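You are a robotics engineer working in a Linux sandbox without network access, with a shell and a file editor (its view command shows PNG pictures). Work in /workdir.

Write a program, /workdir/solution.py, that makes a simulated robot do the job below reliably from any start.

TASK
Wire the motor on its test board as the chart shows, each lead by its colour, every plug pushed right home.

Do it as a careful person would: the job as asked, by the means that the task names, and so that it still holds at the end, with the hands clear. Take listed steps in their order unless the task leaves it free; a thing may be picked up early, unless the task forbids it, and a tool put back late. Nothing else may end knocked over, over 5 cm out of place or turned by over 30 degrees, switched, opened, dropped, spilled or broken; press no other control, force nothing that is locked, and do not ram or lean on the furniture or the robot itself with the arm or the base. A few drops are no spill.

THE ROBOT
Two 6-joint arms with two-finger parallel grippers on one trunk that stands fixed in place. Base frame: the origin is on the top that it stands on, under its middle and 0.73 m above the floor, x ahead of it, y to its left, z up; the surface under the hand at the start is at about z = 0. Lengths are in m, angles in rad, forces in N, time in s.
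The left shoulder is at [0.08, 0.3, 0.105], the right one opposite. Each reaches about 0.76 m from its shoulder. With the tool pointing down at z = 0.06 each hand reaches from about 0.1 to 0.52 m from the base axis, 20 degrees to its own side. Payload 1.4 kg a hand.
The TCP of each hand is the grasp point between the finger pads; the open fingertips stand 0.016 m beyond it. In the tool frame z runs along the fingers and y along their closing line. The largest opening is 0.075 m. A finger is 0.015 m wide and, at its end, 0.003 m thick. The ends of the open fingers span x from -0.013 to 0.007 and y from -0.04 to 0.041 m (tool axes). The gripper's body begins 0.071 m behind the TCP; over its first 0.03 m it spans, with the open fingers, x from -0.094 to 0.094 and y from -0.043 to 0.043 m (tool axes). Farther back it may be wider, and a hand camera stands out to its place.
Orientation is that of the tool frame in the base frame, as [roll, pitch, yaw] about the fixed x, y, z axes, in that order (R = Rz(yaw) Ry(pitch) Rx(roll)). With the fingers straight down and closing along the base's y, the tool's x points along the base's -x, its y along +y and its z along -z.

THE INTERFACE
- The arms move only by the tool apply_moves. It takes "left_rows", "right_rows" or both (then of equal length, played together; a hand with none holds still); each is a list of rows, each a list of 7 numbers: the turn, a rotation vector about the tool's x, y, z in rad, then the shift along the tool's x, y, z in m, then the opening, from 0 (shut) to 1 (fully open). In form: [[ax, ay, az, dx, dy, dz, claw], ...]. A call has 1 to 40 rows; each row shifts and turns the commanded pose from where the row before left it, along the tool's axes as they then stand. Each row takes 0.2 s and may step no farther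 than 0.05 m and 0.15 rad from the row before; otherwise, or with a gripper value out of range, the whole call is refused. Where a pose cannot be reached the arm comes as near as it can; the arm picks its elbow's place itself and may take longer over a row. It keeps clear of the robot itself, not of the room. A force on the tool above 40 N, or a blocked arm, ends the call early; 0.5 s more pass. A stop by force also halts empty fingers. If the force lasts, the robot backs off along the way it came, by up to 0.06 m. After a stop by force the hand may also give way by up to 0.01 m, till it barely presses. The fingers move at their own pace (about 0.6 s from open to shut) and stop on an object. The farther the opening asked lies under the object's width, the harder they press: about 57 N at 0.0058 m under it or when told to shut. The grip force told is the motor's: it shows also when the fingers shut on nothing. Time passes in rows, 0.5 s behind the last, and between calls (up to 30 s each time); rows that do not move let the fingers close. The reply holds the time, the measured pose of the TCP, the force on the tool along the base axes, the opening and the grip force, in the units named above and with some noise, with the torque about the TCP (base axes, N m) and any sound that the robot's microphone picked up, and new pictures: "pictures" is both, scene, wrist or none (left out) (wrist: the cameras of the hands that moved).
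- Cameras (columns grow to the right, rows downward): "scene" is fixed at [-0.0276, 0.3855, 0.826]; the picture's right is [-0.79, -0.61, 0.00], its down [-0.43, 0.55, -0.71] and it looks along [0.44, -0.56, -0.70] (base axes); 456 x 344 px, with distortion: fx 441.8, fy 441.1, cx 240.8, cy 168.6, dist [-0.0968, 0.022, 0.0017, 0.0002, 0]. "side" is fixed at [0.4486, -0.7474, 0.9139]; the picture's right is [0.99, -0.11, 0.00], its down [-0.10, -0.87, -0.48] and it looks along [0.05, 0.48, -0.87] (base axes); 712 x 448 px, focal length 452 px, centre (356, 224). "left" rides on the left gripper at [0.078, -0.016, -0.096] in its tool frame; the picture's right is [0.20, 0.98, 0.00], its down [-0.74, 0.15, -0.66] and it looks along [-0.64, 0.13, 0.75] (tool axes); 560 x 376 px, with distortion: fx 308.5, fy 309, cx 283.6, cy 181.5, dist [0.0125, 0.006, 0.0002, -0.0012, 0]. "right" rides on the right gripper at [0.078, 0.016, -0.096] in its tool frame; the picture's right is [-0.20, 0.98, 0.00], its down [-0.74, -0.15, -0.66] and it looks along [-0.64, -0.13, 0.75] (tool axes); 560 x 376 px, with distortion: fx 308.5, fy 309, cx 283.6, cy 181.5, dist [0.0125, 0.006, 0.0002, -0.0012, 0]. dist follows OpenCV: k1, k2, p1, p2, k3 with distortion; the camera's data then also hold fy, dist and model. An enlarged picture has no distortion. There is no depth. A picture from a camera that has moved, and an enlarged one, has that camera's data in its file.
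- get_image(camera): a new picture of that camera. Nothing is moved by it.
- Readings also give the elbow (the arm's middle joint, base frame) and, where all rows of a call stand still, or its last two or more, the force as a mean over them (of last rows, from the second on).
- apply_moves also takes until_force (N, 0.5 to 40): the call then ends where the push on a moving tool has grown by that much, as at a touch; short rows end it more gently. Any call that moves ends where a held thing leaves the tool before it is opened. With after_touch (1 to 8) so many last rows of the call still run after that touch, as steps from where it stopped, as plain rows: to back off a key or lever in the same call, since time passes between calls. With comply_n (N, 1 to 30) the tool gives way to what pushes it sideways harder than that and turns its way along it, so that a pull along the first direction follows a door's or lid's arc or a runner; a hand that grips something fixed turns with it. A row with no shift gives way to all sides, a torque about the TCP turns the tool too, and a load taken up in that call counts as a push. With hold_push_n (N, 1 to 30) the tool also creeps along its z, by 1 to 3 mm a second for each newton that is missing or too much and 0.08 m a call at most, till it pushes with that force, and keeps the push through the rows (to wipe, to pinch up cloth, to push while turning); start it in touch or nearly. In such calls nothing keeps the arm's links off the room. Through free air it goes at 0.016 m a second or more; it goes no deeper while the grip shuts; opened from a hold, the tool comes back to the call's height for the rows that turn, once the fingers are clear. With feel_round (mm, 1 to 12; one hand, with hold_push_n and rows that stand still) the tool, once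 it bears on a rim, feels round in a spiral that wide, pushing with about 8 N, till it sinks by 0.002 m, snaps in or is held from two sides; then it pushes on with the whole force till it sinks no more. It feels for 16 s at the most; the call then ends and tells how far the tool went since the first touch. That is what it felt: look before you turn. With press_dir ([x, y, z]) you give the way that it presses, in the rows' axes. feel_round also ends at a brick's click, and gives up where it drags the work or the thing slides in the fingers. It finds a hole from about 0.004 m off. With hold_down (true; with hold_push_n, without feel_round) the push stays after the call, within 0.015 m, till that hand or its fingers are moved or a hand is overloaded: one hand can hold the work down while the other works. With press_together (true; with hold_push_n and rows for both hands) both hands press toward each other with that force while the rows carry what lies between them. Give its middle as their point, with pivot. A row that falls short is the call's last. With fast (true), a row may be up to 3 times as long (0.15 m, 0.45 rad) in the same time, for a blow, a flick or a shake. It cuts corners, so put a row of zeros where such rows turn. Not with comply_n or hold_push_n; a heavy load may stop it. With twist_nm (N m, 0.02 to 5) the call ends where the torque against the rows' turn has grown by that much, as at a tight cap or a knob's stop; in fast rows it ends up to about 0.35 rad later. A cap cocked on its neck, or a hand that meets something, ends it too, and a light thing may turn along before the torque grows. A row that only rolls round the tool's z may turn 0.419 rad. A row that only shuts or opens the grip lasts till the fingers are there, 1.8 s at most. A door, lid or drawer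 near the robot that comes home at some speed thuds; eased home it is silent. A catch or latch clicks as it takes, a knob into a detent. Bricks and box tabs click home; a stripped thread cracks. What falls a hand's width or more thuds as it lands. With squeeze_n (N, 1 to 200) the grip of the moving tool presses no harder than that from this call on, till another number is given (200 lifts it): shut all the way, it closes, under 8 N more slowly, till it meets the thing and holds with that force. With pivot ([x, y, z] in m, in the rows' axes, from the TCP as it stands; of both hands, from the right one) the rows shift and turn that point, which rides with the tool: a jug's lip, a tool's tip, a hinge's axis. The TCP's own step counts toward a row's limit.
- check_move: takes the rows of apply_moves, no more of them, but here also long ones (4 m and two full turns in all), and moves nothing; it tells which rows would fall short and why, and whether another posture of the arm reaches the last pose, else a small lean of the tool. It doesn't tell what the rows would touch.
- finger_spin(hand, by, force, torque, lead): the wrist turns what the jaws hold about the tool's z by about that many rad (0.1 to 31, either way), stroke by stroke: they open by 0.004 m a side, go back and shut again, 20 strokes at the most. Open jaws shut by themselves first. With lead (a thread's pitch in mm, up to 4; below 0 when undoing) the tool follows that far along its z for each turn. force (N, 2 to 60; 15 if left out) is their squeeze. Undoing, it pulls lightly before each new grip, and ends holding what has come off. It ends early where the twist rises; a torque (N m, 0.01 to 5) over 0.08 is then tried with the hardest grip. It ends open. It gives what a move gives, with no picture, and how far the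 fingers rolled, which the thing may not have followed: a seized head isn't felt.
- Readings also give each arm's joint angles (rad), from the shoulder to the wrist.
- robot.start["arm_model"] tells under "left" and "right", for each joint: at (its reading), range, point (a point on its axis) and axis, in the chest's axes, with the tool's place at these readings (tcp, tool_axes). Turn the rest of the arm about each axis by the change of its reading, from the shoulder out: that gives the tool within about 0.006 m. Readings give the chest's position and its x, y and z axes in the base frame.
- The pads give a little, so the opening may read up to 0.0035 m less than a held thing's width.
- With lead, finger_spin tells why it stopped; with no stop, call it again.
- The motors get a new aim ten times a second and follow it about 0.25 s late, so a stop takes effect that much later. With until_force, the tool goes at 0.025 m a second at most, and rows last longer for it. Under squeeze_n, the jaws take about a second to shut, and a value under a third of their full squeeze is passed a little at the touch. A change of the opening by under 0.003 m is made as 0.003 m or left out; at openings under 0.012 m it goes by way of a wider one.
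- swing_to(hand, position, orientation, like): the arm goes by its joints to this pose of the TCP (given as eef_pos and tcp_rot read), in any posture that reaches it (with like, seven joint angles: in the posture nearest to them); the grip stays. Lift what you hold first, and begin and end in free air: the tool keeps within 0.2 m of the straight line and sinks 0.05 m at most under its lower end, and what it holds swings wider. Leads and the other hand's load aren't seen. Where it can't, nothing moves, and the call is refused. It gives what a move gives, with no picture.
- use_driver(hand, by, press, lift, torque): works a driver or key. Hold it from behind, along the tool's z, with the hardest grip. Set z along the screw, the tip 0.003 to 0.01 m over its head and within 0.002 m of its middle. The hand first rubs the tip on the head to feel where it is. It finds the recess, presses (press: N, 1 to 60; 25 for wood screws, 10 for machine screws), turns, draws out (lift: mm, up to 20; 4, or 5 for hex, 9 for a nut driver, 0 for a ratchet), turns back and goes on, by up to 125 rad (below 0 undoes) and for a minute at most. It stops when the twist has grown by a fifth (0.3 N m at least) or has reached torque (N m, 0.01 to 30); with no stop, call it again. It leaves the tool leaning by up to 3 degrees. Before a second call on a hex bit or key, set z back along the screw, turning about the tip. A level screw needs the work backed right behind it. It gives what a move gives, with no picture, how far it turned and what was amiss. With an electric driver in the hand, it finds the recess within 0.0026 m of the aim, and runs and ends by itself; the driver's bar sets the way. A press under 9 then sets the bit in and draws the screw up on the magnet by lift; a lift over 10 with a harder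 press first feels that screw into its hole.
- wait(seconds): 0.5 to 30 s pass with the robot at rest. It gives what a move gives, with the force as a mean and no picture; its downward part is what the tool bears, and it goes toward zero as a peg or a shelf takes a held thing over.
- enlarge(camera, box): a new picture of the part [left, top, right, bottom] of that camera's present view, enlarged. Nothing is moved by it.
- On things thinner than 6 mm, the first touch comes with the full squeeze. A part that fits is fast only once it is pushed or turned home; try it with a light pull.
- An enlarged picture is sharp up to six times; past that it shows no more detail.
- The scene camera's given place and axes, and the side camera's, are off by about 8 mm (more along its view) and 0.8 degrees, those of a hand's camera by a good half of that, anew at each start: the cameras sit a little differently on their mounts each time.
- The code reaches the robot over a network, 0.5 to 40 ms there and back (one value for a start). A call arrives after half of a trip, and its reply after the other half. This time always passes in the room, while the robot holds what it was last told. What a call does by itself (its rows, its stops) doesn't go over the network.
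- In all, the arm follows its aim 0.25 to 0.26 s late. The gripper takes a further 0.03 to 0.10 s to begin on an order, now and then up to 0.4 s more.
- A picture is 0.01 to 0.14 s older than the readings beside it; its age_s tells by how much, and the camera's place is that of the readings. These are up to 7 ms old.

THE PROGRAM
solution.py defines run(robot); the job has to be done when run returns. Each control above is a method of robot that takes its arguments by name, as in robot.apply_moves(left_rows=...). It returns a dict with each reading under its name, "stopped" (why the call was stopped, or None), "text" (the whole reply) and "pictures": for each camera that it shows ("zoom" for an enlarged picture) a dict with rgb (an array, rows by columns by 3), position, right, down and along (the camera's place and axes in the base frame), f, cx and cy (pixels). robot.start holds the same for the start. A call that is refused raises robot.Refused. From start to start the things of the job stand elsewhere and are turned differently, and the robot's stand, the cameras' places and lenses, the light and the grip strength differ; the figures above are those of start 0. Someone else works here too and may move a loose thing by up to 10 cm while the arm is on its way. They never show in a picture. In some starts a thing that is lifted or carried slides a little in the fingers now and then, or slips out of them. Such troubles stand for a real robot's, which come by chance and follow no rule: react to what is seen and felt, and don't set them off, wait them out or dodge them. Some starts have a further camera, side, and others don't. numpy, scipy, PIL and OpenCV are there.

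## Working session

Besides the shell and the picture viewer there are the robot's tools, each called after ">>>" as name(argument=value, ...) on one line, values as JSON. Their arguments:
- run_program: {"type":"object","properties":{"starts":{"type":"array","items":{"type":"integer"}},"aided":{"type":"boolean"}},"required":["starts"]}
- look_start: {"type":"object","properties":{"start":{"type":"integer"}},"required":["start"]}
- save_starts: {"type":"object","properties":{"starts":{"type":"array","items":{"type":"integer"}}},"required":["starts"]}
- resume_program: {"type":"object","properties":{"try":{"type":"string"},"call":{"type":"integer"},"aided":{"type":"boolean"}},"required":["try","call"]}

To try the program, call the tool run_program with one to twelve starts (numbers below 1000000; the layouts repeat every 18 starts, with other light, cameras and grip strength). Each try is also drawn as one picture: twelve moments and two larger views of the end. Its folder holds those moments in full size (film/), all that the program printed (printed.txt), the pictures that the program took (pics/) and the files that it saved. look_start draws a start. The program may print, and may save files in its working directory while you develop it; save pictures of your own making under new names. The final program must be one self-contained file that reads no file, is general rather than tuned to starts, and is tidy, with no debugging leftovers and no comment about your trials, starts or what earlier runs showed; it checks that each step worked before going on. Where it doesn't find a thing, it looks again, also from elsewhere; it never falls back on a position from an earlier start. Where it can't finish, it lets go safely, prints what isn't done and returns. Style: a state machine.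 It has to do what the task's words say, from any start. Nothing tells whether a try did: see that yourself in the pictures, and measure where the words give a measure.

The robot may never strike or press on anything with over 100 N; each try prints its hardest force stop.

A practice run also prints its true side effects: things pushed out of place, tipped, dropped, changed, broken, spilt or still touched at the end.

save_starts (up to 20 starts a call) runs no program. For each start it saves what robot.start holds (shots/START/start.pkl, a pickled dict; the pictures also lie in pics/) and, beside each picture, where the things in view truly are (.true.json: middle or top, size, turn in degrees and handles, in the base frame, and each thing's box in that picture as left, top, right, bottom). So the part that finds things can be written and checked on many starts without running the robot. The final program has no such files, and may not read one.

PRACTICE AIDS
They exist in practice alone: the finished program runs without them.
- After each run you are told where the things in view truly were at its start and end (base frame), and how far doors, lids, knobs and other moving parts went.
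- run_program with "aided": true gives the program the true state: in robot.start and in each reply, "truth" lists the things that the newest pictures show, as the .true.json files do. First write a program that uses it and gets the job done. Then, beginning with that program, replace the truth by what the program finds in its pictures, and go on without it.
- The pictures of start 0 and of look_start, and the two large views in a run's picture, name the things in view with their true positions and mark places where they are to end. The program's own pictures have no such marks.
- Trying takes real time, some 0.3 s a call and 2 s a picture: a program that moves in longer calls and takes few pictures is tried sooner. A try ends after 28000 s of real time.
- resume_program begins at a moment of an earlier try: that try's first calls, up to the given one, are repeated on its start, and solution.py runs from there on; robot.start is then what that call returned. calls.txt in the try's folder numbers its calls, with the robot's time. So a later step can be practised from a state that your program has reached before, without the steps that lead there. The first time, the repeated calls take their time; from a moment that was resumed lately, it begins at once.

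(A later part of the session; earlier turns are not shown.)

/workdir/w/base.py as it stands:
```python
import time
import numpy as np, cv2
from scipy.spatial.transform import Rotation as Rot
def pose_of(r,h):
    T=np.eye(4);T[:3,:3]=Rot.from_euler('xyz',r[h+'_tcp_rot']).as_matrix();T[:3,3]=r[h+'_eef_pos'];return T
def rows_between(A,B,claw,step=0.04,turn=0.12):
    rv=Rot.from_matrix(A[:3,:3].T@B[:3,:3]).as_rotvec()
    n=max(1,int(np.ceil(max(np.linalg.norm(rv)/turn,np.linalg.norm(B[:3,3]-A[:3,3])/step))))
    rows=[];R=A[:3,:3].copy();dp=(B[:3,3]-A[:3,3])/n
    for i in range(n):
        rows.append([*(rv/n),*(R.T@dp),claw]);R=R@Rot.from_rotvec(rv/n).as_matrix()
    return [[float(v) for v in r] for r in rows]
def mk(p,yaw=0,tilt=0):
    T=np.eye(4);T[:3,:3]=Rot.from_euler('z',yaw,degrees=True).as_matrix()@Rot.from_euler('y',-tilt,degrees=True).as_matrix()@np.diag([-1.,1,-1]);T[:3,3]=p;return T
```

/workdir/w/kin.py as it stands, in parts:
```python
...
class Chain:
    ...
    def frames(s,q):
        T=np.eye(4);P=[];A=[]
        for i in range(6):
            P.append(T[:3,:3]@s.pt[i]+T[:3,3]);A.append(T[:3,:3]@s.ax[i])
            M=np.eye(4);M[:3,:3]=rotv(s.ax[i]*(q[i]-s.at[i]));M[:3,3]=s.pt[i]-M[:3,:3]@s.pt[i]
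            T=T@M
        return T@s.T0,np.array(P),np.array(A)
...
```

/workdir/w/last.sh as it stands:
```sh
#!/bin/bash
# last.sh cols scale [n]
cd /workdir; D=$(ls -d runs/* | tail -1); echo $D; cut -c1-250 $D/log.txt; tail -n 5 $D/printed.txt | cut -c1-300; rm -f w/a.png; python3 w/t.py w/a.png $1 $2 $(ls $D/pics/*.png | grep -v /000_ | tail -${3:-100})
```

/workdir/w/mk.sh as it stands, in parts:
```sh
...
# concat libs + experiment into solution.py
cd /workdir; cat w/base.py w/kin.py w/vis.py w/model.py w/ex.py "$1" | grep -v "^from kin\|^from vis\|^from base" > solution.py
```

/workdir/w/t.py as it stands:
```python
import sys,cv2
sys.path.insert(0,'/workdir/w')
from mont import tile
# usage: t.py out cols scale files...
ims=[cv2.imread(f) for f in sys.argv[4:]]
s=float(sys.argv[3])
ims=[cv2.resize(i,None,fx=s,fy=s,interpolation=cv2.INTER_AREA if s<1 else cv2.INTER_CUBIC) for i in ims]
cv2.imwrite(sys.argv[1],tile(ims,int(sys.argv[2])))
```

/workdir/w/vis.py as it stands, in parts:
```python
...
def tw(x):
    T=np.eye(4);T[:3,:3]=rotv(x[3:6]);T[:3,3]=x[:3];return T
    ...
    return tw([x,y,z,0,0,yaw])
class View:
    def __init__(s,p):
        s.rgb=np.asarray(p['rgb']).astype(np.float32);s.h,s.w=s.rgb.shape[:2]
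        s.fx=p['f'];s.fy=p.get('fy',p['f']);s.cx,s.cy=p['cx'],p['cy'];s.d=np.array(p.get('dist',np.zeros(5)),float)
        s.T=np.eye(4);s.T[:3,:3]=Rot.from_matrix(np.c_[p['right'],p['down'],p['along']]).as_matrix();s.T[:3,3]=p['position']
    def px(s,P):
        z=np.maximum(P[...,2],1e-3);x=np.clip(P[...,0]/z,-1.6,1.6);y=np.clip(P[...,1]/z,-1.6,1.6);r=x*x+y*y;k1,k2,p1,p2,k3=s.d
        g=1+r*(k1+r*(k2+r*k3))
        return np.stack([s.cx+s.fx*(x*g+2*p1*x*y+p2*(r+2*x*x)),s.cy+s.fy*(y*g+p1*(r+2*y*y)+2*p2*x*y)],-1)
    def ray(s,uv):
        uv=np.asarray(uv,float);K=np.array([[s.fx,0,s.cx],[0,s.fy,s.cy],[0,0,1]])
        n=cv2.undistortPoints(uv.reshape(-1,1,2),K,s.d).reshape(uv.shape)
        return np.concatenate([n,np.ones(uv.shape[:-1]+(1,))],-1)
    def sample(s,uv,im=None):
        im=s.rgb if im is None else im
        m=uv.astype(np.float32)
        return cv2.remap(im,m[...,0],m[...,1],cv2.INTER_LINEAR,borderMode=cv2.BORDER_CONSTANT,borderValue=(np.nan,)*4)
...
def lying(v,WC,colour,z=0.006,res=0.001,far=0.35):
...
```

View /workdir/w/a.png

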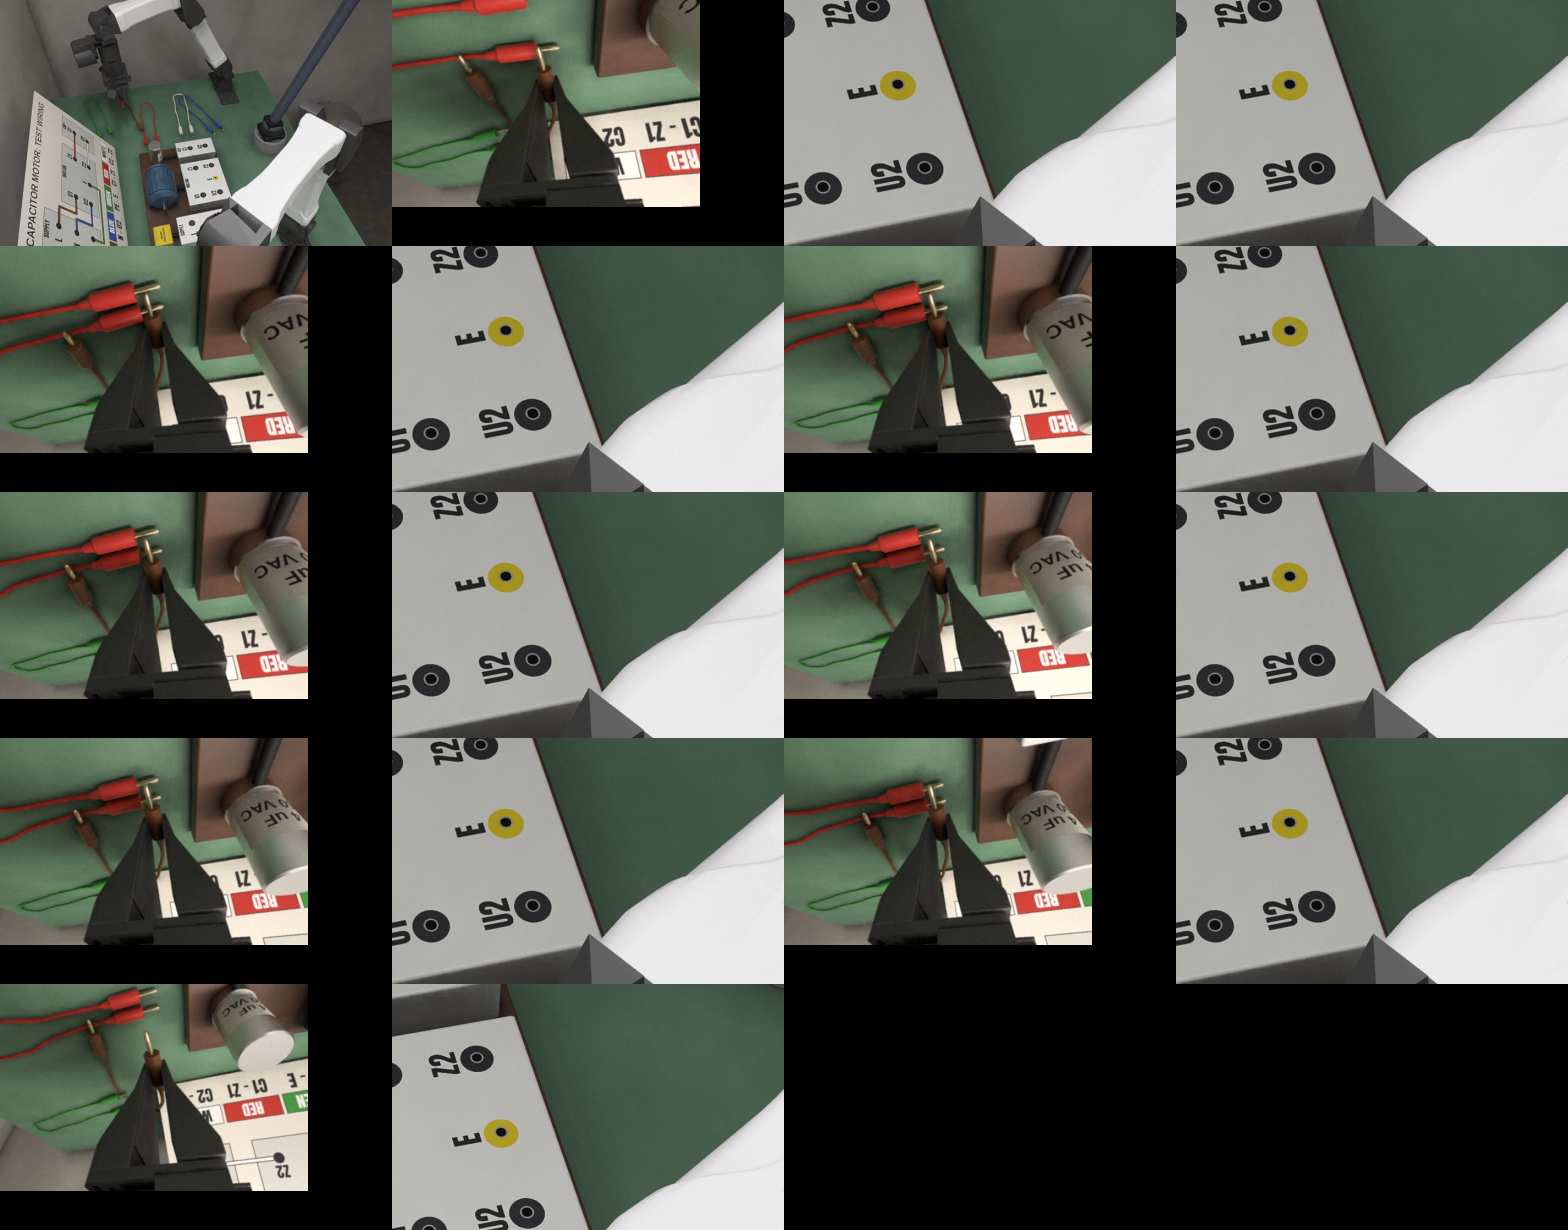

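```bash
cd /workdir; cat > w/k3.py <<'E'
import sys,pickle,glob;sys.path.insert(0,'w')
from base import *;from kin import *
np.set_printoptions(precision=4,suppress=True,linewidth=170)
for s in range(0,18,3):
    d=pickle.load(open(f'shots/{s}/start.pkl','rb'))
    if s==0:print(d.keys(),d['arm_model'].keys())
    print(s,d['chest position'],np.array(d['chest axes']).ravel())
    for h in('left','right'):
        m=d['arm_model'][h];c=Chain(m,np.array(d['chest position']))
        T,P,A=c.frames(np.array([0,0,np.pi/2,0,np.pi/2,0]))
        if s in(0,3):print(h,P.round(4).tolist(),A.round(3).tolist(),T[:3].round(4).tolist())
        else:print(h,P[0],P[1],T[:3,3])
E
python3 w/k3.py; grep -o "joint 4 at.*" runs/014_start13/log.txt | head -2
```

```text
dict_keys(['stopped', 'text', 't', 'left_eef_pos', 'left_tcp_rot', 'left_contact_force', 'left_wrist_torque', 'left_finger_gap', 'left_gripper_force', 'left_joint angles', 'left_elbow', 'right_eef_pos', 'right_tcp_rot', 'right_contact_force', 'right_wrist_torque', 'right_finger_gap', 'right_gripper_force', 'right_joint angles', 'right_elbow', 'chest position', 'chest axes', 'pictures', 'arm_model']) dict_keys(['left', 'right'])
0 [-0.0, 0.0001, 0.1051] [1. 0. 0. 0. 1. 0. 0. 0. 1.]
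left [[0.06, 0.3001, 0.0642], [0.08, 0.3001, 0.1051], [0.08, 0.3, 0.3691], [0.325, 0.3001, 0.4291], [0.3989, 0.3001, 0.4686], [0.4343, 0.3001, 0.4292]] [[0.0, 0.0, -1.0], [0.0, 1.0, 0.0], [0.0, 1.0, 0.0], [0.0, 1.0, -0.0], [0.0, -0.0, 1.0], [-1.0, 0.0, 0.0]] [[-0.0, 0.0001, 1.0, 0.5653], [0.0, 1.0, -0.0001, 0.3001], [-1.0, 0.0, -0.0, 0.3852]]
right [[0.06, -0.2999, 0.0642], [0.08, -0.2999, 0.1051], [0.08, -0.2999, 0.3691], [0.325, -0.2998, 0.4292], [0.399, -0.2999, 0.4687], [0.4343, -0.2999, 0.4292]] [[0.0, 0.0, 1.0], [-0.0, 1.0, 0.0], [-0.0, 1.0, 0.0], [-0.0, 1.0, 0.0], [0.0, -0.0, -1.0], [1.0, 0.0, -0.0]] [[0.0, -0.0001, 1.0, 0.5653], [0.0, 1.0, 0.0001, -0.2999], [-1.0, 0.0, 0.0, 0.3852]]
3 [-0.0001, -0.0001, 0.1049] [1. 0. 0. 0. 1. 0. 0. 0. 1.]
left [[0.0599, 0.2999, 0.064], [0.0799, 0.2999, 0.1049], [0.0799, 0.2999, 0.369], [0.325, 0.2999, 0.4289], [0.3989, 0.2999, 0.4684], [0.4342, 0.2999, 0.4289]] [[0.0, 0.0, -1.0], [0.0, 1.0, 0.0], [0.0, 1.0, 0.0], [0.0, 1.0, 0.0], [0.0, 0.0, 1.0], [-1.0, -0.0, -0.0]] [[0.0, -0.0, 1.0, 0.5652], [-0.0, 1.0, 0.0, 0.2999], [-1.0, -0.0, 0.0, 0.3849]]
right [[0.0599, -0.3001, 0.064], [0.0799, -0.3001, 0.1049], [0.0798, -0.3001, 0.369], [0.3248, -0.3001, 0.4289], [0.3988, -0.3001, 0.4685], [0.434, -0.3001, 0.429]] [[0.0, 0.0, 1.0], [0.0, 1.0, 0.0], [0.0, 1.0, -0.0], [0.0, 1.0, -0.0], [0.0, -0.0, -1.0], [1.0, -0.0, 0.0]] [[0.0001, 0.0001, 1.0, 0.5651], [-0.0001, 1.0, -0.0001, -0.3001], [-1.0, -0.0001, 0.0001, 0.385]]
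6 [-0.0, -0.0002, 0.1049] [1. 0. 0. 0. 1. 0. 0. 0. 1.]
left [0.06   0.2998 0.064 ] [0.08   0.2998 0.1049] [0.5653 0.2999 0.3849]
right [ 0.06   -0.3002  0.064 ] [ 0.08   -0.3001  0.1049] [ 0.5653 -0.3001  0.3849]
9 [0.0001, -0.0, 0.1051] [1. 0. 0. 0. 1. 0. 0. 0. 1.]
left [0.0601 0.3    0.0642] [0.0801 0.3    0.1051] [0.5654 0.3    0.3852]
right [ 0.0601 -0.3     0.0642] [ 0.0801 -0.3     0.1051] [ 0.5654 -0.3     0.3851]
12 [0.0001, -0.0, 0.1051] [1. 0. 0. 0. 1. 0. 0. 0. 1.]
left [0.0601 0.3    0.0642] [0.0801 0.3    0.1051] [0.5654 0.3    0.3851]
right [ 0.0601 -0.3     0.0642] [ 0.0801 -0.3     0.1051] [ 0.5653 -0.3     0.3852]
15 [0.0, -0.0, 0.1049] [1. 0. 0. 0. 1. 0. 0. 0. 1.]
left [0.06  0.3   0.064] [0.08   0.3    0.1049] [0.5653 0.3    0.385 ]
right [ 0.06  -0.3    0.064] [ 0.08   -0.3     0.1049] [ 0.5653 -0.3     0.385 ]
joint 4 at its end (1 is at the shoulder); short by 0.01 m and 0.105 rad)']
joint 4 at its end (1 is at the shoulder); short by 0.011 m and 0.105 rad)']
```

```bash
cd /workdir; mkdir -p s; cat > s/a_geo.py <<'E'
import numpy as np
import cv2
from scipy import ndimage as ndi
from scipy.optimize import least_squares
from scipy.spatial.transform import Rotation as Rot

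UP = np.array([0., 0., 1.])
rad, deg = np.radians, np.degrees


# ---------------------------------------------------------------- geometry
def rotv(v):
    return cv2.Rodrigues(np.asarray(v, float))[0]


def logr(R):
    return Rot.from_matrix(R).as_rotvec()


def frame(R=np.eye(3), p=(0, 0, 0)):
    T = np.eye(4)
    T[:3, :3], T[:3, 3] = R, p
    return T


def twist(x):
    return frame(rotv(x[3:6]), x[:3])


def flat(x, y, yaw, z=0.):
    return twist([x, y, z, 0, 0, yaw])


def inv(T):
    return frame(T[:3, :3].T, -T[:3, :3].T @ T[:3, 3])


def ap(T, P):
    return np.asarray(P) @ T[:3, :3].T + T[:3, 3]


def shifted(T, d):
    return frame(T[:3, :3], T[:3, 3] + d)


def unit(v):
    return np.asarray(v, float) / np.linalg.norm(v, axis=-1, keepdims=True)


def heading(a):
    return np.array([np.cos(a), np.sin(a), 0.])


def bearing(v):
    return np.arctan2(v[1], v[0])


def wrap(a):
    return (a + np.pi) % (2 * np.pi) - np.pi


def ramp(x, a, b):
    return np.clip((x - a) / (b - a), 0, 1)


def attitude(side, tilt):
    """Tool axes with the camera toward the bearing `side`, leant by `tilt` so that the camera sinks."""
    return rotv(UP * (side + np.pi)) @ rotv([0, -tilt, 0]) @ np.diag([-1., 1., -1.])


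# -------------------------------------------------------------- kinematics
SHOULDER, UPPER, FORE, WRIST = (.02, .105), .264, (.245, .06), .074
FLANGE = frame([[0, 0, 1], [0, 1, 0], [-1, 0, 0]], (.1663, 0, -.044))
LINKS = np.array([(0, 0, 0), (SHOULDER[0], 0, SHOULDER[1]), (0, 0, UPPER), (FORE[0], 0, FORE[1]), (WRIST, 0, 0), (0, 0, 0)])
AXES = np.eye(3)[[2, 1, 1, 1, 2, 0]]
Q_LOW = np.array([-2.58, -1.535, -1.535, -1.535, -1.535, -2.059])
Q_HIGH = np.array([2.58, 2.059, 1.483, 1.535, 1.535, 2.059])
STIFFNESS = np.array([80., 80., 80., 15., 10., 10.])


def chain(base, q):
    """Tool pose, joint places and joint axes at the joint angles q."""
    R, p, places, axes = np.eye(3), np.array(base, float), [], []
    for link, axis, angle in zip(LINKS, AXES, q):
        p = p + R @ link
        places.append(p)
        axes.append(R @ axis)
        R = R @ rotv(axis * angle)
    return frame(R, p) @ FLANGE, np.array(places), np.array(axes)


def solve(base, T):
    """Joint angles for a tool pose, and the room left to the nearest limit (below 0: out of reach)."""
    x, z = T[:3, 0], T[:3, 2]
    w = T[:3, 3] - base - FLANGE[0, 3] * z + FLANGE[2, 3] * x
    yaw = bearing(w)
    out, left = heading(yaw), heading(yaw + np.pi / 2)
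    side, pitch = np.arcsin(np.clip(z @ left, -1, 1)), np.arctan2(-z[2], z @ out)
    r = w @ out - WRIST * np.cos(pitch) - SHOULDER[0]
    h = w[2] + WRIST * np.sin(pitch) - SHOULDER[1]
    fore, span = np.hypot(*FORE), np.hypot(r, h)
    bend = np.arccos(np.clip((span ** 2 - UPPER ** 2 - fore ** 2) / (2 * UPPER * fore), -1, 1))
    shoulder = np.arctan2(r, h) - np.arctan2(fore * np.sin(bend), UPPER + fore * np.cos(bend))
    elbow = bend - np.arctan2(*FORE)
    normal = out * np.sin(pitch) + UP * np.cos(pitch)
    roll = np.arctan2(x @ np.cross(normal, z), -x @ normal)
    q = np.array([yaw, shoulder, elbow, wrap(pitch - shoulder - elbow), side, roll])
    return q, min((q - Q_LOW).min(), (Q_HIGH - q).min(), 10 * (UPPER + fore - span))
E
cat > w/k4.py <<'E'
exec(open('s/a_geo.py').read());import pickle
np.set_printoptions(precision=4,suppress=True,linewidth=170)
for f in('runs/014_start13/log.pkl','runs/008_start13/log.pkl','runs/003_start2/log.pkl'):
  for r in pickle.load(open(f,'rb'))[::9]:
    if 'right_eef_pos' not in r:continue
    for h,b in(('right',[.06,-.3,0]),('left',[.06,.3,0])):
        T=frame(Rot.from_euler('xyz',r[h+'_tcp_rot']).as_matrix(),r[h+'_eef_pos']);q,m=solve(b,T)
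        j=np.array(r[h+'_joint angles'])[[0,1,3,4,5,6]]-[0,0,np.pi/2,0,np.pi/2,0]
        j*= [1,1,1,1,-1,1] if h=='right' else [-1,1,1,1,1,-1]
        print(h,q-j,round(m,2),np.abs(chain(b,q)[0]-T).max().round(6))
E
python3 w/k4.py
```

```text
right [ 0.0007  0.0006 -0.0018  0.0005  0.0005  0.0022] 0.01 0.0
left [ 0.0002  0.002  -0.0017  0.0002  0.0008  0.0012] 0.3 0.0
right [ 0.0008  0.0001  0.0002  0.0007 -0.0005  0.0013] 0.66 0.0
left [ 0.0011  0.0001 -0.0005  0.0009 -0.0014  0.0022] 0.3 0.0
right [ 0.0005  0.0009 -0.0001 -0.0005 -0.002   0.0001] 1.0 0.0
left [ 0.0002  0.0018 -0.0012  0.0018 -0.0006 -0.0007] 0.3 0.0
right [ 0.0003  0.      0.0015 -0.0027 -0.0004 -0.0001] 0.82 0.0
left [ 0.002   0.0003  0.0004 -0.0003 -0.0006 -0.0009] 0.3 0.0
right [-0.0007  0.0002  0.0006 -0.0004 -0.0002 -0.    ] 0.02 0.0
left [ 0.0015  0.002  -0.001   0.0006 -0.0009 -0.0013] 0.06 0.0
right [ 0.0005  0.0013  0.0001 -0.0002 -0.     -0.0019] 0.09 0.0
left [ 0.0003  0.0005  0.0006 -0.0014 -0.0008 -0.0005] 0.06 0.0
right [ 0.001   0.0017 -0.0007  0.0016 -0.0007 -0.0005] 0.02 0.0
left [ 0.0002 -0.0001  0.001  -0.0017 -0.0001  0.0015] 0.45 0.0
```

```bash
cd /workdir; cat > w/ex2.py <<'E'
import pickle
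np.set_printoptions(precision=4,suppress=True,linewidth=170)
LOG=open('log.txt','w');REC=[]
def P(*a): print(*a,file=LOG,flush=True)
def pose_of(r,h): return frame(Rot.from_euler('xyz',r[h+'_tcp_rot']).as_matrix(),r[h+'_eef_pos'])
class A:
    def __init__(s,robot,h):
        s.robot,s.h=robot,h;s.base=np.array([.06,.3 if h=='left' else -.3,0]);s.take(robot.start);s.cmd=s.q.copy();s.claw=1 if s.r[h+'_finger_gap']>.07 else 0
    def take(s,r):
        s.r=r;s.T=pose_of(r,s.h);s.q=solve(s.base,s.T)[0];REC.append(r)
    def fk(s,q): return chain(s.base,q)[0]
    def ik(s,T):
        q,m=solve(s.base,T)
        if m<0:P('UNREACH',q,m)
        return q
    def sync(s,q=None):
        q=s.q.copy() if q is None else q;T=s.fk(q)
        s.take(s.robot.swing_to(hand=s.h,position=T[:3,3].tolist(),orientation=Rot.from_matrix(T[:3,:3]).as_euler('xyz').tolist()));s.cmd=q;s.note('sync')
    def note(s,tag):
        r,h=s.r,s.h;P(tag,r['t'],s.T[:3,3],'dq',np.round((s.q-s.cmd)*1000).astype(int),'F',r[h+'_contact_force'],r[h+'_finger_gap'],r[h+'_gripper_force'],r['stopped'] or '',[l for l in r['text'].split('\n') if not l.startswith(('left_','right_','chest','t:','left joints','right joints','truth'))] or '')
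    def go(s,q,claw=None,step=.035,turn=.11,still=2,tag='go',**k):
        q=s.ik(q) if np.ndim(q)==2 else np.array(q)
        s.claw=s.claw if claw is None else claw
        n=1
        while True:
            Ts=[s.fk(s.cmd+(q-s.cmd)*i/n) for i in range(n+1)];D=[inv(a)@b for a,b in zip(Ts,Ts[1:])]
            rows=[[*logr(d[:3,:3]).tolist(),*d[:3,3].tolist(),s.claw] for d in D];a=np.array(rows)
            m=max(np.linalg.norm(a[:,:3],axis=1).max()/turn,np.linalg.norm(a[:,3:6],axis=1).max()/step)
            if m<=1:break
            n=max(n+1,int(n*m))
        rows+=[[0,0,0,0,0,0,s.claw]]*still;s.cmd=q
        while rows:
            s.take(s.robot.apply_moves(**{s.h+'_rows':rows[:40]},**k));rows=rows[40:]
        s.note(tag)
    def move(s,d,**k): s.go(shifted(s.fk(s.cmd),d),**k)
    def pushed(s,q,F,at):
        T,Pl,Ax=chain(s.base,q);return q+(np.cross(Ax,at-Pl)@F)/STIFFNESS
def zoom(robot,cam,pt,half,p):
    v=np.array(pt)-p['position'];z=v@p['along']
    u,w=p['cx']+p['f']*(v@p['right'])/z,p['cy']+p['f']*(v@p['down'])/z;h=p['f']*half/z
    H,W=p['rgb'].shape[:2];a=H/W;u=np.clip(u,h,W-h);w=np.clip(w,h*a,H-h*a)
    q=robot.enlarge(camera=cam,box=[int(u-h),int(w-h*a),int(u+h),int(w+h*a)]);REC.append(q);return q
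def save(): pickle.dump(REC,open('log.pkl','wb'))
E
cat > w/mk2.sh <<'E'
#!/bin/bash
cd /workdir; cat s/a_geo.py w/ex2.py "$1" > solution.py
E
chmod +x w/mk2.sh
cat > w/e2.py <<'E'
def run(robot):
    a=A(robot,'right');a.sync();Pc=robot.get_image(camera='side')['pictures']
    def plug(at,half=.09,cam='side'):
        q=zoom(robot,cam,at,half,Pc[cam])
        t=[t for t in q['truth'] if t['name']=='brown plug']
        if t:t=max(t,key=lambda t:t['centre'][2]);P('   plug',t['centre'],t['tilt'],t['yaw'],'tip',np.round(np.array(t['centre'])+.0275*np.array([np.sin(np.radians(t['tilt'])),0,-np.cos(np.radians(t['tilt']))]),4))
    at=np.array([.177,.13,0.003]);side=rad(-5);L=.037;e=heading(side)
    def pose(beta,phi,d0=(0,0,0)):
        R=attitude(side,rad(beta));f=rad(phi);d=np.sin(f)*e-UP*np.cos(f)
        return frame(R,at-L*d-.011*R[:,2]+d0)
    a.go(frame(attitude(rad(180),rad(20)),[.4,-.12,.18]))
    a.go(frame(attitude(rad(280),rad(20)),[.25,.05,.18]))
    q0=a.cmd.copy();data=[]
    for k in [*range(0,8),*range(8,-8,-1),*range(-8,1)]:
        a.go(q0+k*np.array([.003,.003,.003,.006,.006,.006]),tag=f'{k} '+'',still=2);P('      ',np.round((a.q-q0)*1000,1))
    a.go(pose(20,70,[-.02,0,.14]))
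    a.go(pose(20,70,[-.02,0,.02]),pictures='wrist');plug(at)
    a.move([0,0,0],squeeze_n=200,still=6)
    a.move([0,0,0],squeeze_n=3,still=8)
    a.go(pose(20,70,[-.015,0,.002]),step=.004);plug(at)
    for phi in(70,60,45,30,15,0):
        f=np.radians(phi);d=np.sin(f)*e-UP*np.cos(f)
        a.go(pose(20,phi,.008*d+.004*e),step=.004,tag=str(phi),pictures='wrist');plug(at)
    a.move([0,0,0],squeeze_n=200,still=5)
    a.move([-.01,0,.05],pictures='wrist');plug(at+[0,0,.05])
    save()
E
w/mk2.sh w/e2.py
```

```text
(no output)
```

>>> resume_program(try="009_start13", call=8, aided=true)

```text
start 13: the program ran to its end; ended at 86 s after 59 calls; force stops 0; side effects: tb brown lead b is still touched; picture: runs/015_start13/film.png
truly, at the start (base frame, m): brown lead middle [0.406, -0.268, 0.002]; brown plug middle [0.396, -0.154, 0.006], turned 2.0 degrees; brown plug middle [0.432, -0.157, 0.006], turned -2.0 degrees; blue lead middle [0.194, -0.201, 0.003]; blue plug middle [0.134, -0.103, 0.006], turned 23.0 degrees; blue plug middle [0.167, -0.09, 0.006], turned 21.0 degrees; green lead middle [0.532, -0.261, 0.002]; green plug middle [0.486, -0.156, 0.006], turned 21.0 degrees; green plug middle [0.52, -0.147, 0.006], turned 17.0 degrees; red lead middle [0.359, -0.196, 0.002]; red plug middle [0.343, -0.082, 0.006], turned 62.0 degrees; red plug middle [0.379, -0.083, 0.006], turned 173.0 degrees; white lead middle [0.239, -0.214, 0.003]; white plug middle [0.227, -0.1, 0.006], turned 1.0 degrees; white plug middle [0.262, -0.102, 0.006], turned -3.0 degrees; motor test board middle [0.292, 0.136, 0.048], turned -90.0 degrees
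truly, at the end (base frame, m): brown lead middle [0.335, 0.077, 0.082]; brown plug middle [0.39, -0.049, 0.013], turned -148.0 degrees; brown plug middle [0.264, 0.036, 0.093], turned -101.0 degrees; blue lead middle [0.194, -0.201, 0.003]; blue plug middle [0.134, -0.103, 0.006], turned 23.0 degrees; blue plug middle [0.167, -0.09, 0.006], turned 21.0 degrees; green lead middle [0.532, -0.261, 0.002]; green plug middle [0.486, -0.156, 0.006], turned 21.0 degrees; green plug middle [0.52, -0.147, 0.006], turned 17.0 degrees; red lead middle [0.358, -0.196, 0.002]; red plug middle [0.343, -0.082, 0.006], turned 17.0 degrees; red plug middle [0.379, -0.083, 0.006], turned 176.0 degrees; white lead middle [0.239, -0.214, 0.003]; white plug middle [0.227, -0.1, 0.006], turned 1.0 degrees; white plug middle [0.262, -0.102, 0.006], turned -3.0 degrees; motor test board middle [0.292, 0.136, 0.048], turned -90.0 degrees
```

```bash
cd /workdir; w/last.sh 4 .55 16 | grep -v "^-\?[0-9]  [0-9]"
```

```text
runs/015_start13
sync 18.8 [ 0.4342 -0.1648  0.1151] dq [-2  1  0 -1  2 -1] F [-0.5, 0.5, -0.4] 0.0108 23.4  
go 22.7 [ 0.3967 -0.1207  0.1663] dq [-4 30  8 17 13 12] F [0.3, 0.5, -0.3] 0.0108 22.9  
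go 26.9 [0.2521 0.0475 0.183 ] dq [ -3 -17  14 -12 -13  13] F [-0.3, -1.6, -0.2] 0.0108 22.9  
       [ -3.5 -17.3  14.3 -11.7 -12.2  10.9]
       [ -3.6 -15.1  11.1  -9.   -5.   11.4]
       [  0.5 -12.5  12.6   0.7  -3.9  11.3]
       [  4.3 -12.5  15.1  -0.   -0.1  13.6]
       [  8.1 -10.4  14.   10.3   6.2  17.6]
       [ 9.4 -9.1 23.6 10.9 13.1 20.1]
       [13.4 -7.2 33.6 13.8 21.2 25.3]
       [18.4  0.7 30.9 26.3 27.4 35.9]
       [20.4  6.6 30.  37.7 32.8 36.4]
       [19.   6.  31.6 37.7 34.3 36.7]
       [18.   6.3 31.1 36.9 32.9 36.1]
       [16.   3.4 30.6 34.5 32.  37.2]
       [13.4  6.9 21.7 37.4 32.7 31.3]
       [13.7  7.1 21.1 31.  28.2 28.3]
       [13.4  4.9 23.4 23.7 20.1 25.9]
       [10.9  6.5 20.  20.  14.3 23.9]
       [ 7.8  5.6 15.7 10.8  9.6 12.5]
       [ 3.2  5.  12.6 10.8 -1.8  8.2]
       [ 0.6  5.6 10.9  6.2 -5.8 -0.7]
       [-4.5  4.6 11.1 -3.1 -7.3 -3.4]
       [ -7.9   2.7  12.6 -11.5 -11.3 -15.2]
       [-10.9   5.5   0.9 -14.  -20.2 -18.4]
       [-14.    3.8  -6.7 -16.3 -25.4 -29.2]
       [-16.6   3.6  -7.  -23.  -33.5 -31.2]
       [-19.2   3.1 -17.3 -28.4 -39.4 -33.9]
       [-18.2   0.5 -14.3 -31.6 -37.9 -34.1]
       [-16.    1.7 -16.9 -29.4 -38.7 -34.1]
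       [-14.7   1.8 -16.8 -29.2 -36.6 -33.8]
       [-13.8   2.1 -17.  -28.1 -35.3 -33.3]
       [-12.6   1.6 -16.2 -22.2 -32.1 -25. ]
       [-12.    1.2 -14.8 -22.6 -26.8 -23.5]
       [ -9.8   1.2 -10.6 -18.1 -18.5 -19.4]
       [ -6.5   2.2 -11.3 -12.6 -11.8 -14.7]
UNREACH [ 1.3839  0.9426 -1.3306  1.995   0.3473 -1.6768] -0.45998433158378327
go 65.5 [0.2269 0.0767 0.1848] dq [-244 -410  647 -483 -107  757] F [-1.5, -2.1, -2.3] 0.0108 23.0  ['right hand out of reach, approached as far as the arm can: row 4 (row 4: joint 4 at its end (1 is at the shoulder); short by 0.005 m and 0.035 rad)'
go 67.2 [0.2294 0.0676 0.074 ] dq [-259 -233  258 -224 -101  720] F [-0.1, -1.1, 8.0] 0.0108 22.9  
   plug [0.239, 0.063, 0.056] 79 -92.0 tip [0.266  0.063  0.0508]
go 69.2 [0.2293 0.0678 0.074 ] dq [-259 -234  259 -226  -99  720] F [0.6, 0.1, 7.4] 0.0105 51.3  
go 71.5 [0.2295 0.0677 0.074 ] dq [-260 -234  259 -226  -99  721] F [-0.2, -1.8, 7.1] 0.0111 7.1  
go 73.5 [0.2299 0.0668 0.0732] dq [-251 -276  257 -214  -98  733] F [-1.3, -1.9, 13.7] 0.0114 7.1  
   plug [0.239, 0.063, 0.056] 79 -101.0 tip [0.266  0.063  0.0508]
70 75.8 [0.233  0.0641 0.0732] dq [-233 -351  361 -296  -14  748] F [-4.6, -0.8, 14.2] 0.0114 7.3  
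   plug [0.239, 0.062, 0.056] 75 -93.0 tip [0.2656 0.062  0.0489]
60 77.2 [0.2333 0.0638 0.0735] dq [-233 -351  379 -314   -5  748] F [-4.8, 0.9, 12.1] 0.0114 7.4  
   plug [0.24, 0.062, 0.056] 75 -92.0 tip [0.2666 0.062  0.0489]
45 78.6 [0.234  0.0633 0.0739] dq [-227 -355  407 -340    3  746] F [-3.3, 0.9, 9.2] 0.0114 7.1  
   plug [0.24, 0.062, 0.057] 74 -91.0 tip [0.2664 0.062  0.0494]
30 80.0 [0.24   0.0612 0.0739] dq [-230 -360  435 -367    7  739] F [-3.2, 2.0, 5.9] 0.0114 7.4  
   plug [0.246, 0.06, 0.056] 74 -92.0 tip [0.2724 0.06   0.0484]
15 81.3 [0.2469 0.0598 0.0741] dq [-233 -370  463 -396   17  729] F [-2.2, 4.2, 6.1] 0.0114 7.3  
   plug [0.253, 0.059, 0.056] 73 -92.0 tip [0.2793 0.059  0.048 ]
0 82.7 [0.2507 0.0585 0.074 ] dq [-229 -391  503 -431   26  727] F [-1.5, 5.2, 4.8] 0.0114 7.7  
   plug [0.257, 0.059, 0.056] 71 -93.0 tip [0.283 0.059 0.047]
go 84.5 [0.2525 0.0583 0.074 ] dq [-232 -393  507 -437   24  720] F [-1.8, 4.4, 4.9] 0.0105 57.9  
UNREACH [ 1.2755  0.7735 -0.7069  1.5792  0.3412 -1.7918] -0.04422743733092305
go 85.8 [0.2544 0.039  0.1106] dq [-250 -394  548 -398  -56  715] F [-0.6, -1.3, -1.3] 0.0105 57.6  
   plug [0.264, 0.036, 0.093] 77 -101.0 tip [0.2908 0.036  0.0868]
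```

View /workdir/w/a.png

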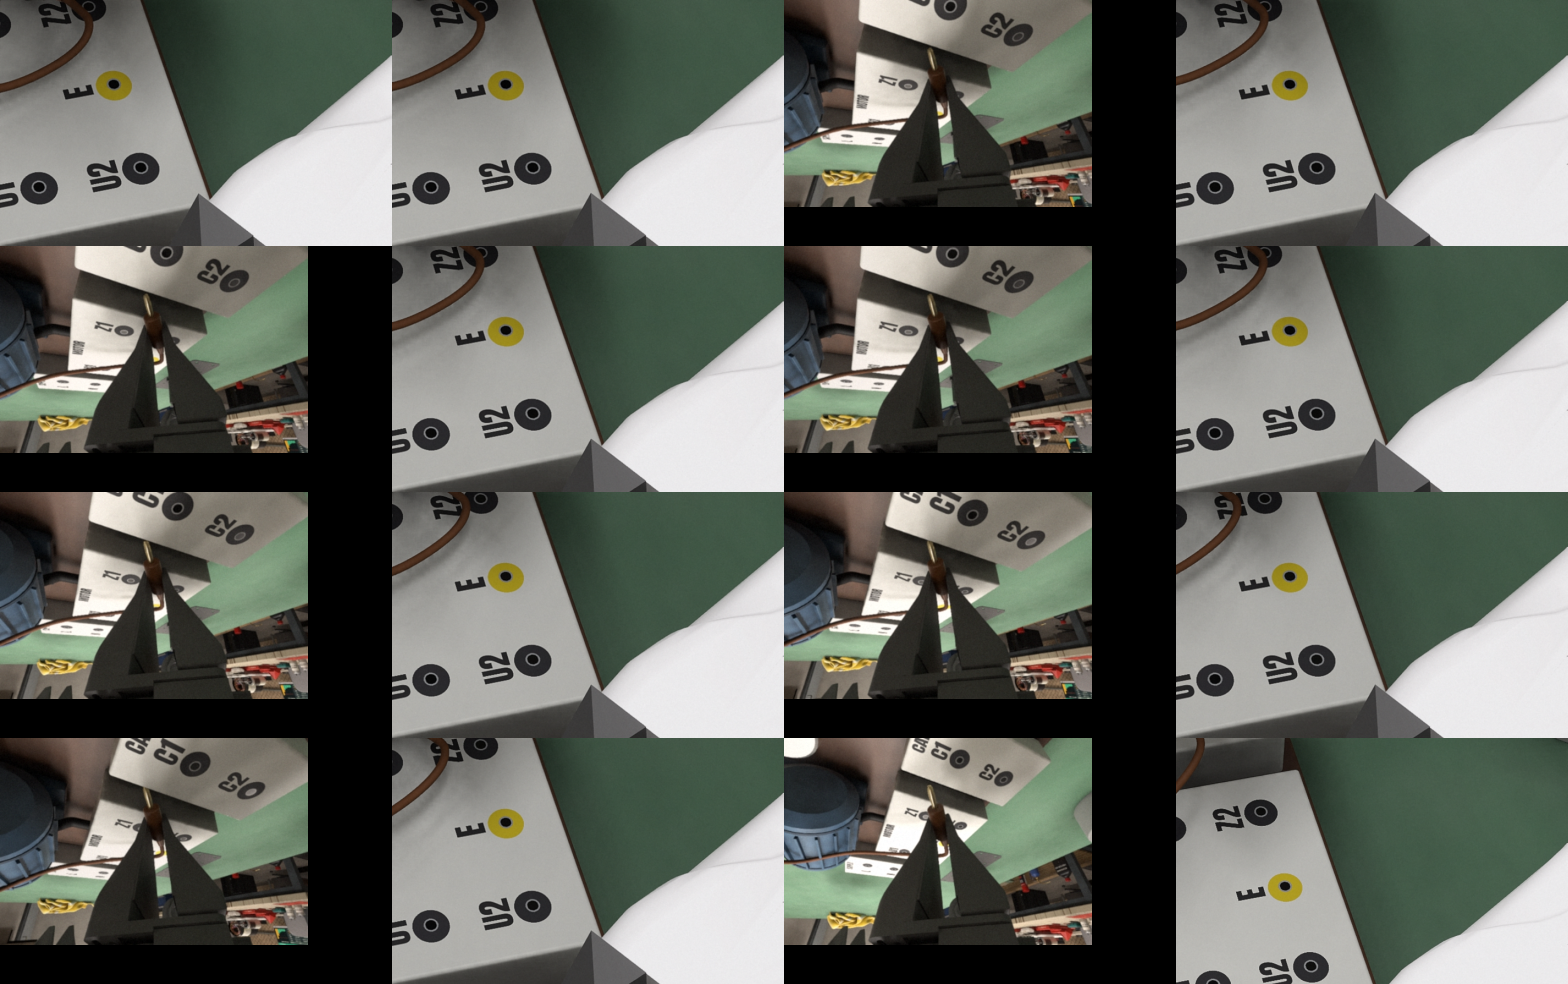

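```bash
cd /workdir; python3 - <<'E'
s=open('w/ex2.py').read()
s=s.replace("""        if m<0:P('UNREACH',q,m)
        return q
""","""        if m<0:raise RuntimeError(f'UNREACH {q} {m}')
        return q
    def relax(s,T):
        ax=heading(bearing(T[:3,3]-s.base)-np.pi/2)
        for t in range(0,80,2):
            q,m=solve(s.base,frame(rotv(ax*rad(t))@T[:3,:3],T[:3,3]))
            if m>.05:return q
        raise RuntimeError('relax')
    def pick(s,colour,near,side,tilt,along=0):
        p=np.array([*near,0.]);R=attitude(side,tilt);h=s.h
        for z in(.06,.02):
            T=frame(R,p+[0,0,z]-0.016*R[:,2])
            s.go(s.relax(T),claw=.45,pictures='wrist');v=View(s.r['pictures'][h])
            c=lying(v,v.T,colour);P(c)
            q,d,_=min(c,key=lambda c:np.linalg.norm(c[0]-p));p=q+along*d-(s.T[:3,3]-T[:3,3]);p[2]=0
        s.go(frame(R,p+[0,0,.012]-0.016*R[:,2]),pictures='wrist')
        for i in range(12):
            z=s.T[2,3];s.move([0,0,-.005],tag='down')
            if s.r[h+'_contact_force'][2]>3.5:break
        s.move([0,0,.003],claw=0,still=6,pictures='wrist')
""")
open('w/ex2.py','w').write(s)
v=open('w/vis.py').read()
open('w/vis2.py','w').write(v[v.index('TOP='):v.index('def inv')]+v[v.index('class View'):].replace('tw(','twist('))
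E
sed -i 's#w/ex2.py#w/vis2.py w/ex2.py#' w/mk2.sh
cat > w/e2.py <<'E'
def run(robot):
    a=A(robot,'left');a.sync();Pc=robot.start['pictures']
    def plug(at,half=.09,cam='side'):
        q=zoom(robot,cam,at,half,Pc[cam])
        t=[t for t in q['truth'] if t['name']=='white plug']
        if t:t=min(t,key=lambda t:np.linalg.norm(t['centre']-at));P('   plug',t['centre'],t['tilt'],t['yaw'],'tip',np.round(np.array(t['centre'])+.0275*np.array([0,np.sin(np.radians(t['tilt'])),-np.cos(np.radians(t['tilt']))]),4))
    at=np.array([.28,-.029,0.003]);side=rad(90);L=.037;e=heading(side)
    def pose(beta,phi,d0=(0,0,0)):
        R=attitude(side,rad(beta));f=rad(phi);d=np.sin(f)*e-UP*np.cos(f)
        return frame(R,at-L*d-.011*R[:,2]+d0)
    a.go(frame(attitude(rad(160),rad(20)),[.25,.2,.2]))
    a.go(a.relax(frame(attitude(side,0),[.262,-.1,.16])))
    a.pick('white',[.262,-.102],side,0,along=-.006)
    a.go(a.relax(pose(20,70,[0,-.03,.05])))
    a.go(pose(20,70,[0,-.025,.015]),pictures='wrist');plug(at)
    a.move([0,0,0],squeeze_n=3,still=8)
    a.go(pose(20,70,[0,-.015,.002]),step=.004,pictures='wrist');plug(at)
    for phi in(70,60,45,30,15,0):
        f=np.radians(phi);d=np.sin(f)*e-UP*np.cos(f)
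        a.go(pose(20,phi,.008*d+.004*e),step=.004,tag=str(phi),pictures='wrist');plug(at)
    a.move([0,0,0],squeeze_n=200,still=5)
    a.move([0,-.01,.05],pictures='wrist');plug(at+[0,0,.05])
    save()
E
w/mk2.sh w/e2.py
```

```text
(no output)
```

>>> run_program(starts=[13], aided=true)

```text
start 13: the program ran to its end; ended at 38 s after 32 calls; force stops 0; side effects: tb white lead b is still touched; picture: runs/016_start13/film.png
truly, at the start (base frame, m): brown lead middle [0.406, -0.268, 0.002]; brown plug middle [0.396, -0.154, 0.006], turned 2.0 degrees; brown plug middle [0.432, -0.157, 0.006], turned -2.0 degrees; blue lead middle [0.194, -0.201, 0.003]; blue plug middle [0.134, -0.103, 0.006], turned 23.0 degrees; blue plug middle [0.167, -0.09, 0.006], turned 21.0 degrees; green lead middle [0.532, -0.261, 0.002]; green plug middle [0.486, -0.156, 0.006], turned 21.0 degrees; green plug middle [0.52, -0.147, 0.006], turned 17.0 degrees; red lead middle [0.359, -0.196, 0.002]; red plug middle [0.343, -0.082, 0.006], turned 62.0 degrees; red plug middle [0.379, -0.083, 0.006], turned 173.0 degrees; white lead middle [0.239, -0.214, 0.003]; white plug middle [0.227, -0.1, 0.006], turned 1.0 degrees; white plug middle [0.262, -0.102, 0.006], turned -3.0 degrees; motor test board middle [0.292, 0.136, 0.048], turned -90.0 degrees
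truly, at the end (base frame, m): brown lead middle [0.406, -0.268, 0.002]; brown plug middle [0.396, -0.154, 0.006], turned 2.0 degrees; brown plug middle [0.432, -0.157, 0.006], turned -2.0 degrees; blue lead middle [0.236, -0.158, 0.006]; blue plug middle [0.134, -0.11, 0.006], turned -129.0 degrees; blue plug middle [0.15, -0.082, 0.006], turned -126.0 degrees; green lead middle [0.532, -0.261, 0.002]; green plug middle [0.486, -0.156, 0.006], turned 21.0 degrees; green plug middle [0.52, -0.147, 0.006], turned 17.0 degrees; red lead middle [0.359, -0.196, 0.002]; red plug middle [0.343, -0.082, 0.006], turned 62.0 degrees; red plug middle [0.379, -0.083, 0.006], turned 173.0 degrees; white lead middle [0.282, -0.127, 0.042]; white plug middle [0.19, -0.056, 0.006], turned -151.0 degrees; white plug middle [0.276, -0.032, 0.059], turned 85.0 degrees; motor test board middle [0.292, 0.136, 0.048], turned -90.0 degrees
```

```bash
cd /workdir; w/last.sh 4 .55 20
```

```text
runs/016_start13
sync 0.8 [0.3979 0.2946 0.1142] dq [ 0  0  0  0 -2  0] F [0.0, 1.1, 0.6] 0.075 0.1  
go 3.1 [0.2474 0.2009 0.2021] dq [  4  -3  -7  14 -11   9] F [1.0, -0.6, 0.6] 0.075 0.1  
go 6.5 [ 0.261  -0.0994  0.1622] dq [ -3 -20  27 -19   8 -13] F [-1.5, 3.2, -1.4] 0.075 0.2  
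go 8.0 [ 0.2628 -0.103   0.0785] dq [-2 -5 -1 -4  9 -5] F [-0.7, 2.3, -0.5] 0.0336 0.1  
[(array([ 0.2621, -0.1089,  0.006 ]), array([0.0872, 0.9962, 0.    ]), 1.8165171146392822), (array([ 0.2271, -0.1049,  0.006 ]), array([0.0872, 0.9962, 0.    ]), 1.781266689300537), (array([ 0.2491, -0.3629,  0.006 ]), array([-0.9962,  0.0872,  0.   
go 9.9 [ 0.2618 -0.1096  0.0396] dq [  3 -20  24  -1   7   3] F [-0.5, 1.6, -0.4] 0.0336 0.1  
[(array([ 0.2608, -0.1093,  0.006 ]), array([0.0872, 0.9962, 0.    ]), 1.8821622133255005), (array([ 0.2258, -0.1073,  0.006 ]), array([0.0872, 0.9962, 0.    ]), 1.8095436096191406), (array([ 0.1118, -0.3753,  0.006 ]), array([-1.,  0.,  0.]), 0.9329
go 11.7 [ 0.2627 -0.1175  0.0316] dq [  4 -41  63 -37  10   9] F [-1.4, 3.3, -0.5] 0.0336 0.1  
down 12.8 [ 0.2627 -0.1177  0.0314] dq [  4 -34  30 -13  10   9] F [-0.4, 1.5, -0.1] 0.0336 0.2  
down 14.0 [ 0.2636 -0.1191  0.0291] dq [  5 -26   3   1  10   9] F [-0.3, -0.1, 0.5] 0.0336 0.3  
down 15.1 [ 0.2634 -0.1197  0.0239] dq [  4 -22  -3   4  10   9] F [0.1, 0.1, 1.5] 0.0336 0.0  
down 16.2 [ 0.2631 -0.1193  0.0219] dq [  4 -15 -28  26   9   9] F [1.4, -2.0, 6.9] 0.0336 0.0  
go 18.2 [ 0.2604 -0.1194  0.0213] dq [  2 -14 -17  19   1   5] F [-0.7, 2.8, 0.3] 0.0102 58.2  
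go 20.0 [ 0.28   -0.0891  0.0713] dq [ -5  20 -16  16  17 -11] F [0.8, -2.4, 1.7] 0.0102 57.9  
go 21.4 [ 0.2786 -0.0848  0.0359] dq [ -6  20 -14  13  13 -12] F [1.2, -1.1, 0.7] 0.0102 57.6  
   plug [0.274, -0.072, 0.017] 73 106.0 tip [ 0.274  -0.0457  0.009 ]
go 23.7 [ 0.2783 -0.0853  0.0349] dq [ -5  21 -11   9   6  -8] F [-0.1, -1.5, 0.2] 0.0111 7.2  
go 25.7 [ 0.2783 -0.0758  0.0213] dq [ -4  25 -15  10   3 -12] F [0.6, -1.6, 0.1] 0.0111 5.4  
   plug [0.274, -0.062, 0.006] 87 160.0 tip [ 0.274  -0.0345  0.0046]
70 28.0 [ 0.2797 -0.0682  0.022 ] dq [-15  26 -26 -46 -25 -16] F [1.0, -5.0, -0.3] 0.0111 5.7  
   plug [0.274, -0.056, 0.008] 86 155.0 tip [ 0.274  -0.0286  0.0061]
60 29.4 [ 0.2802 -0.0676  0.0246] dq [-15  32 -25 -55 -27 -17] F [0.7, -4.6, 0.1] 0.0111 5.8  
   plug [0.274, -0.056, 0.009] 82 141.0 tip [ 0.274  -0.0288  0.0052]
45 30.8 [ 0.2812 -0.0643  0.0336] dq [-15  23 -21 -64 -28 -17] F [-0.2, -5.1, 0.7] 0.0114 6.3  
   plug [0.275, -0.054, 0.015] 69 112.0 tip [ 0.275  -0.0283  0.0051]
30 32.1 [ 0.2817 -0.0582  0.0393] dq [-15  19 -18 -66 -26 -18] F [-0.1, -4.5, 1.4] 0.0114 6.0  
   plug [0.276, -0.051, 0.018] 52 100.0 tip [ 0.276  -0.0293  0.0011]
15 33.5 [ 0.2823 -0.0513  0.0455] dq [-14  14 -24 -59 -29 -17] F [0.2, -3.8, 1.2] 0.0114 6.1  
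   plug [0.277, -0.047, 0.022] 39 93.0 tip [ 0.277  -0.0297  0.0006]
0 34.9 [ 0.2825 -0.0451  0.0489] dq [-16  10 -27 -58 -29 -18] F [0.8, -4.3, 4.1] 0.0114 6.4  
   plug [0.277, -0.043, 0.024] 28 88.0 tip [ 0.277  -0.0301 -0.0003]
go 36.7 [ 0.282  -0.0449  0.0488] dq [-15   9 -24 -60 -32 -18] F [-0.4, -4.4, 3.4] 0.0105 58.3  
go 38.0 [ 0.2807 -0.0353  0.0846] dq [ -1  12  15 -33  -8   0] F [-0.3, 0.3, -0.4] 0.0102 58.2  
   plug [0.276, -0.032, 0.059] 26 85.0 tip [ 0.276  -0.0199  0.0343]
```

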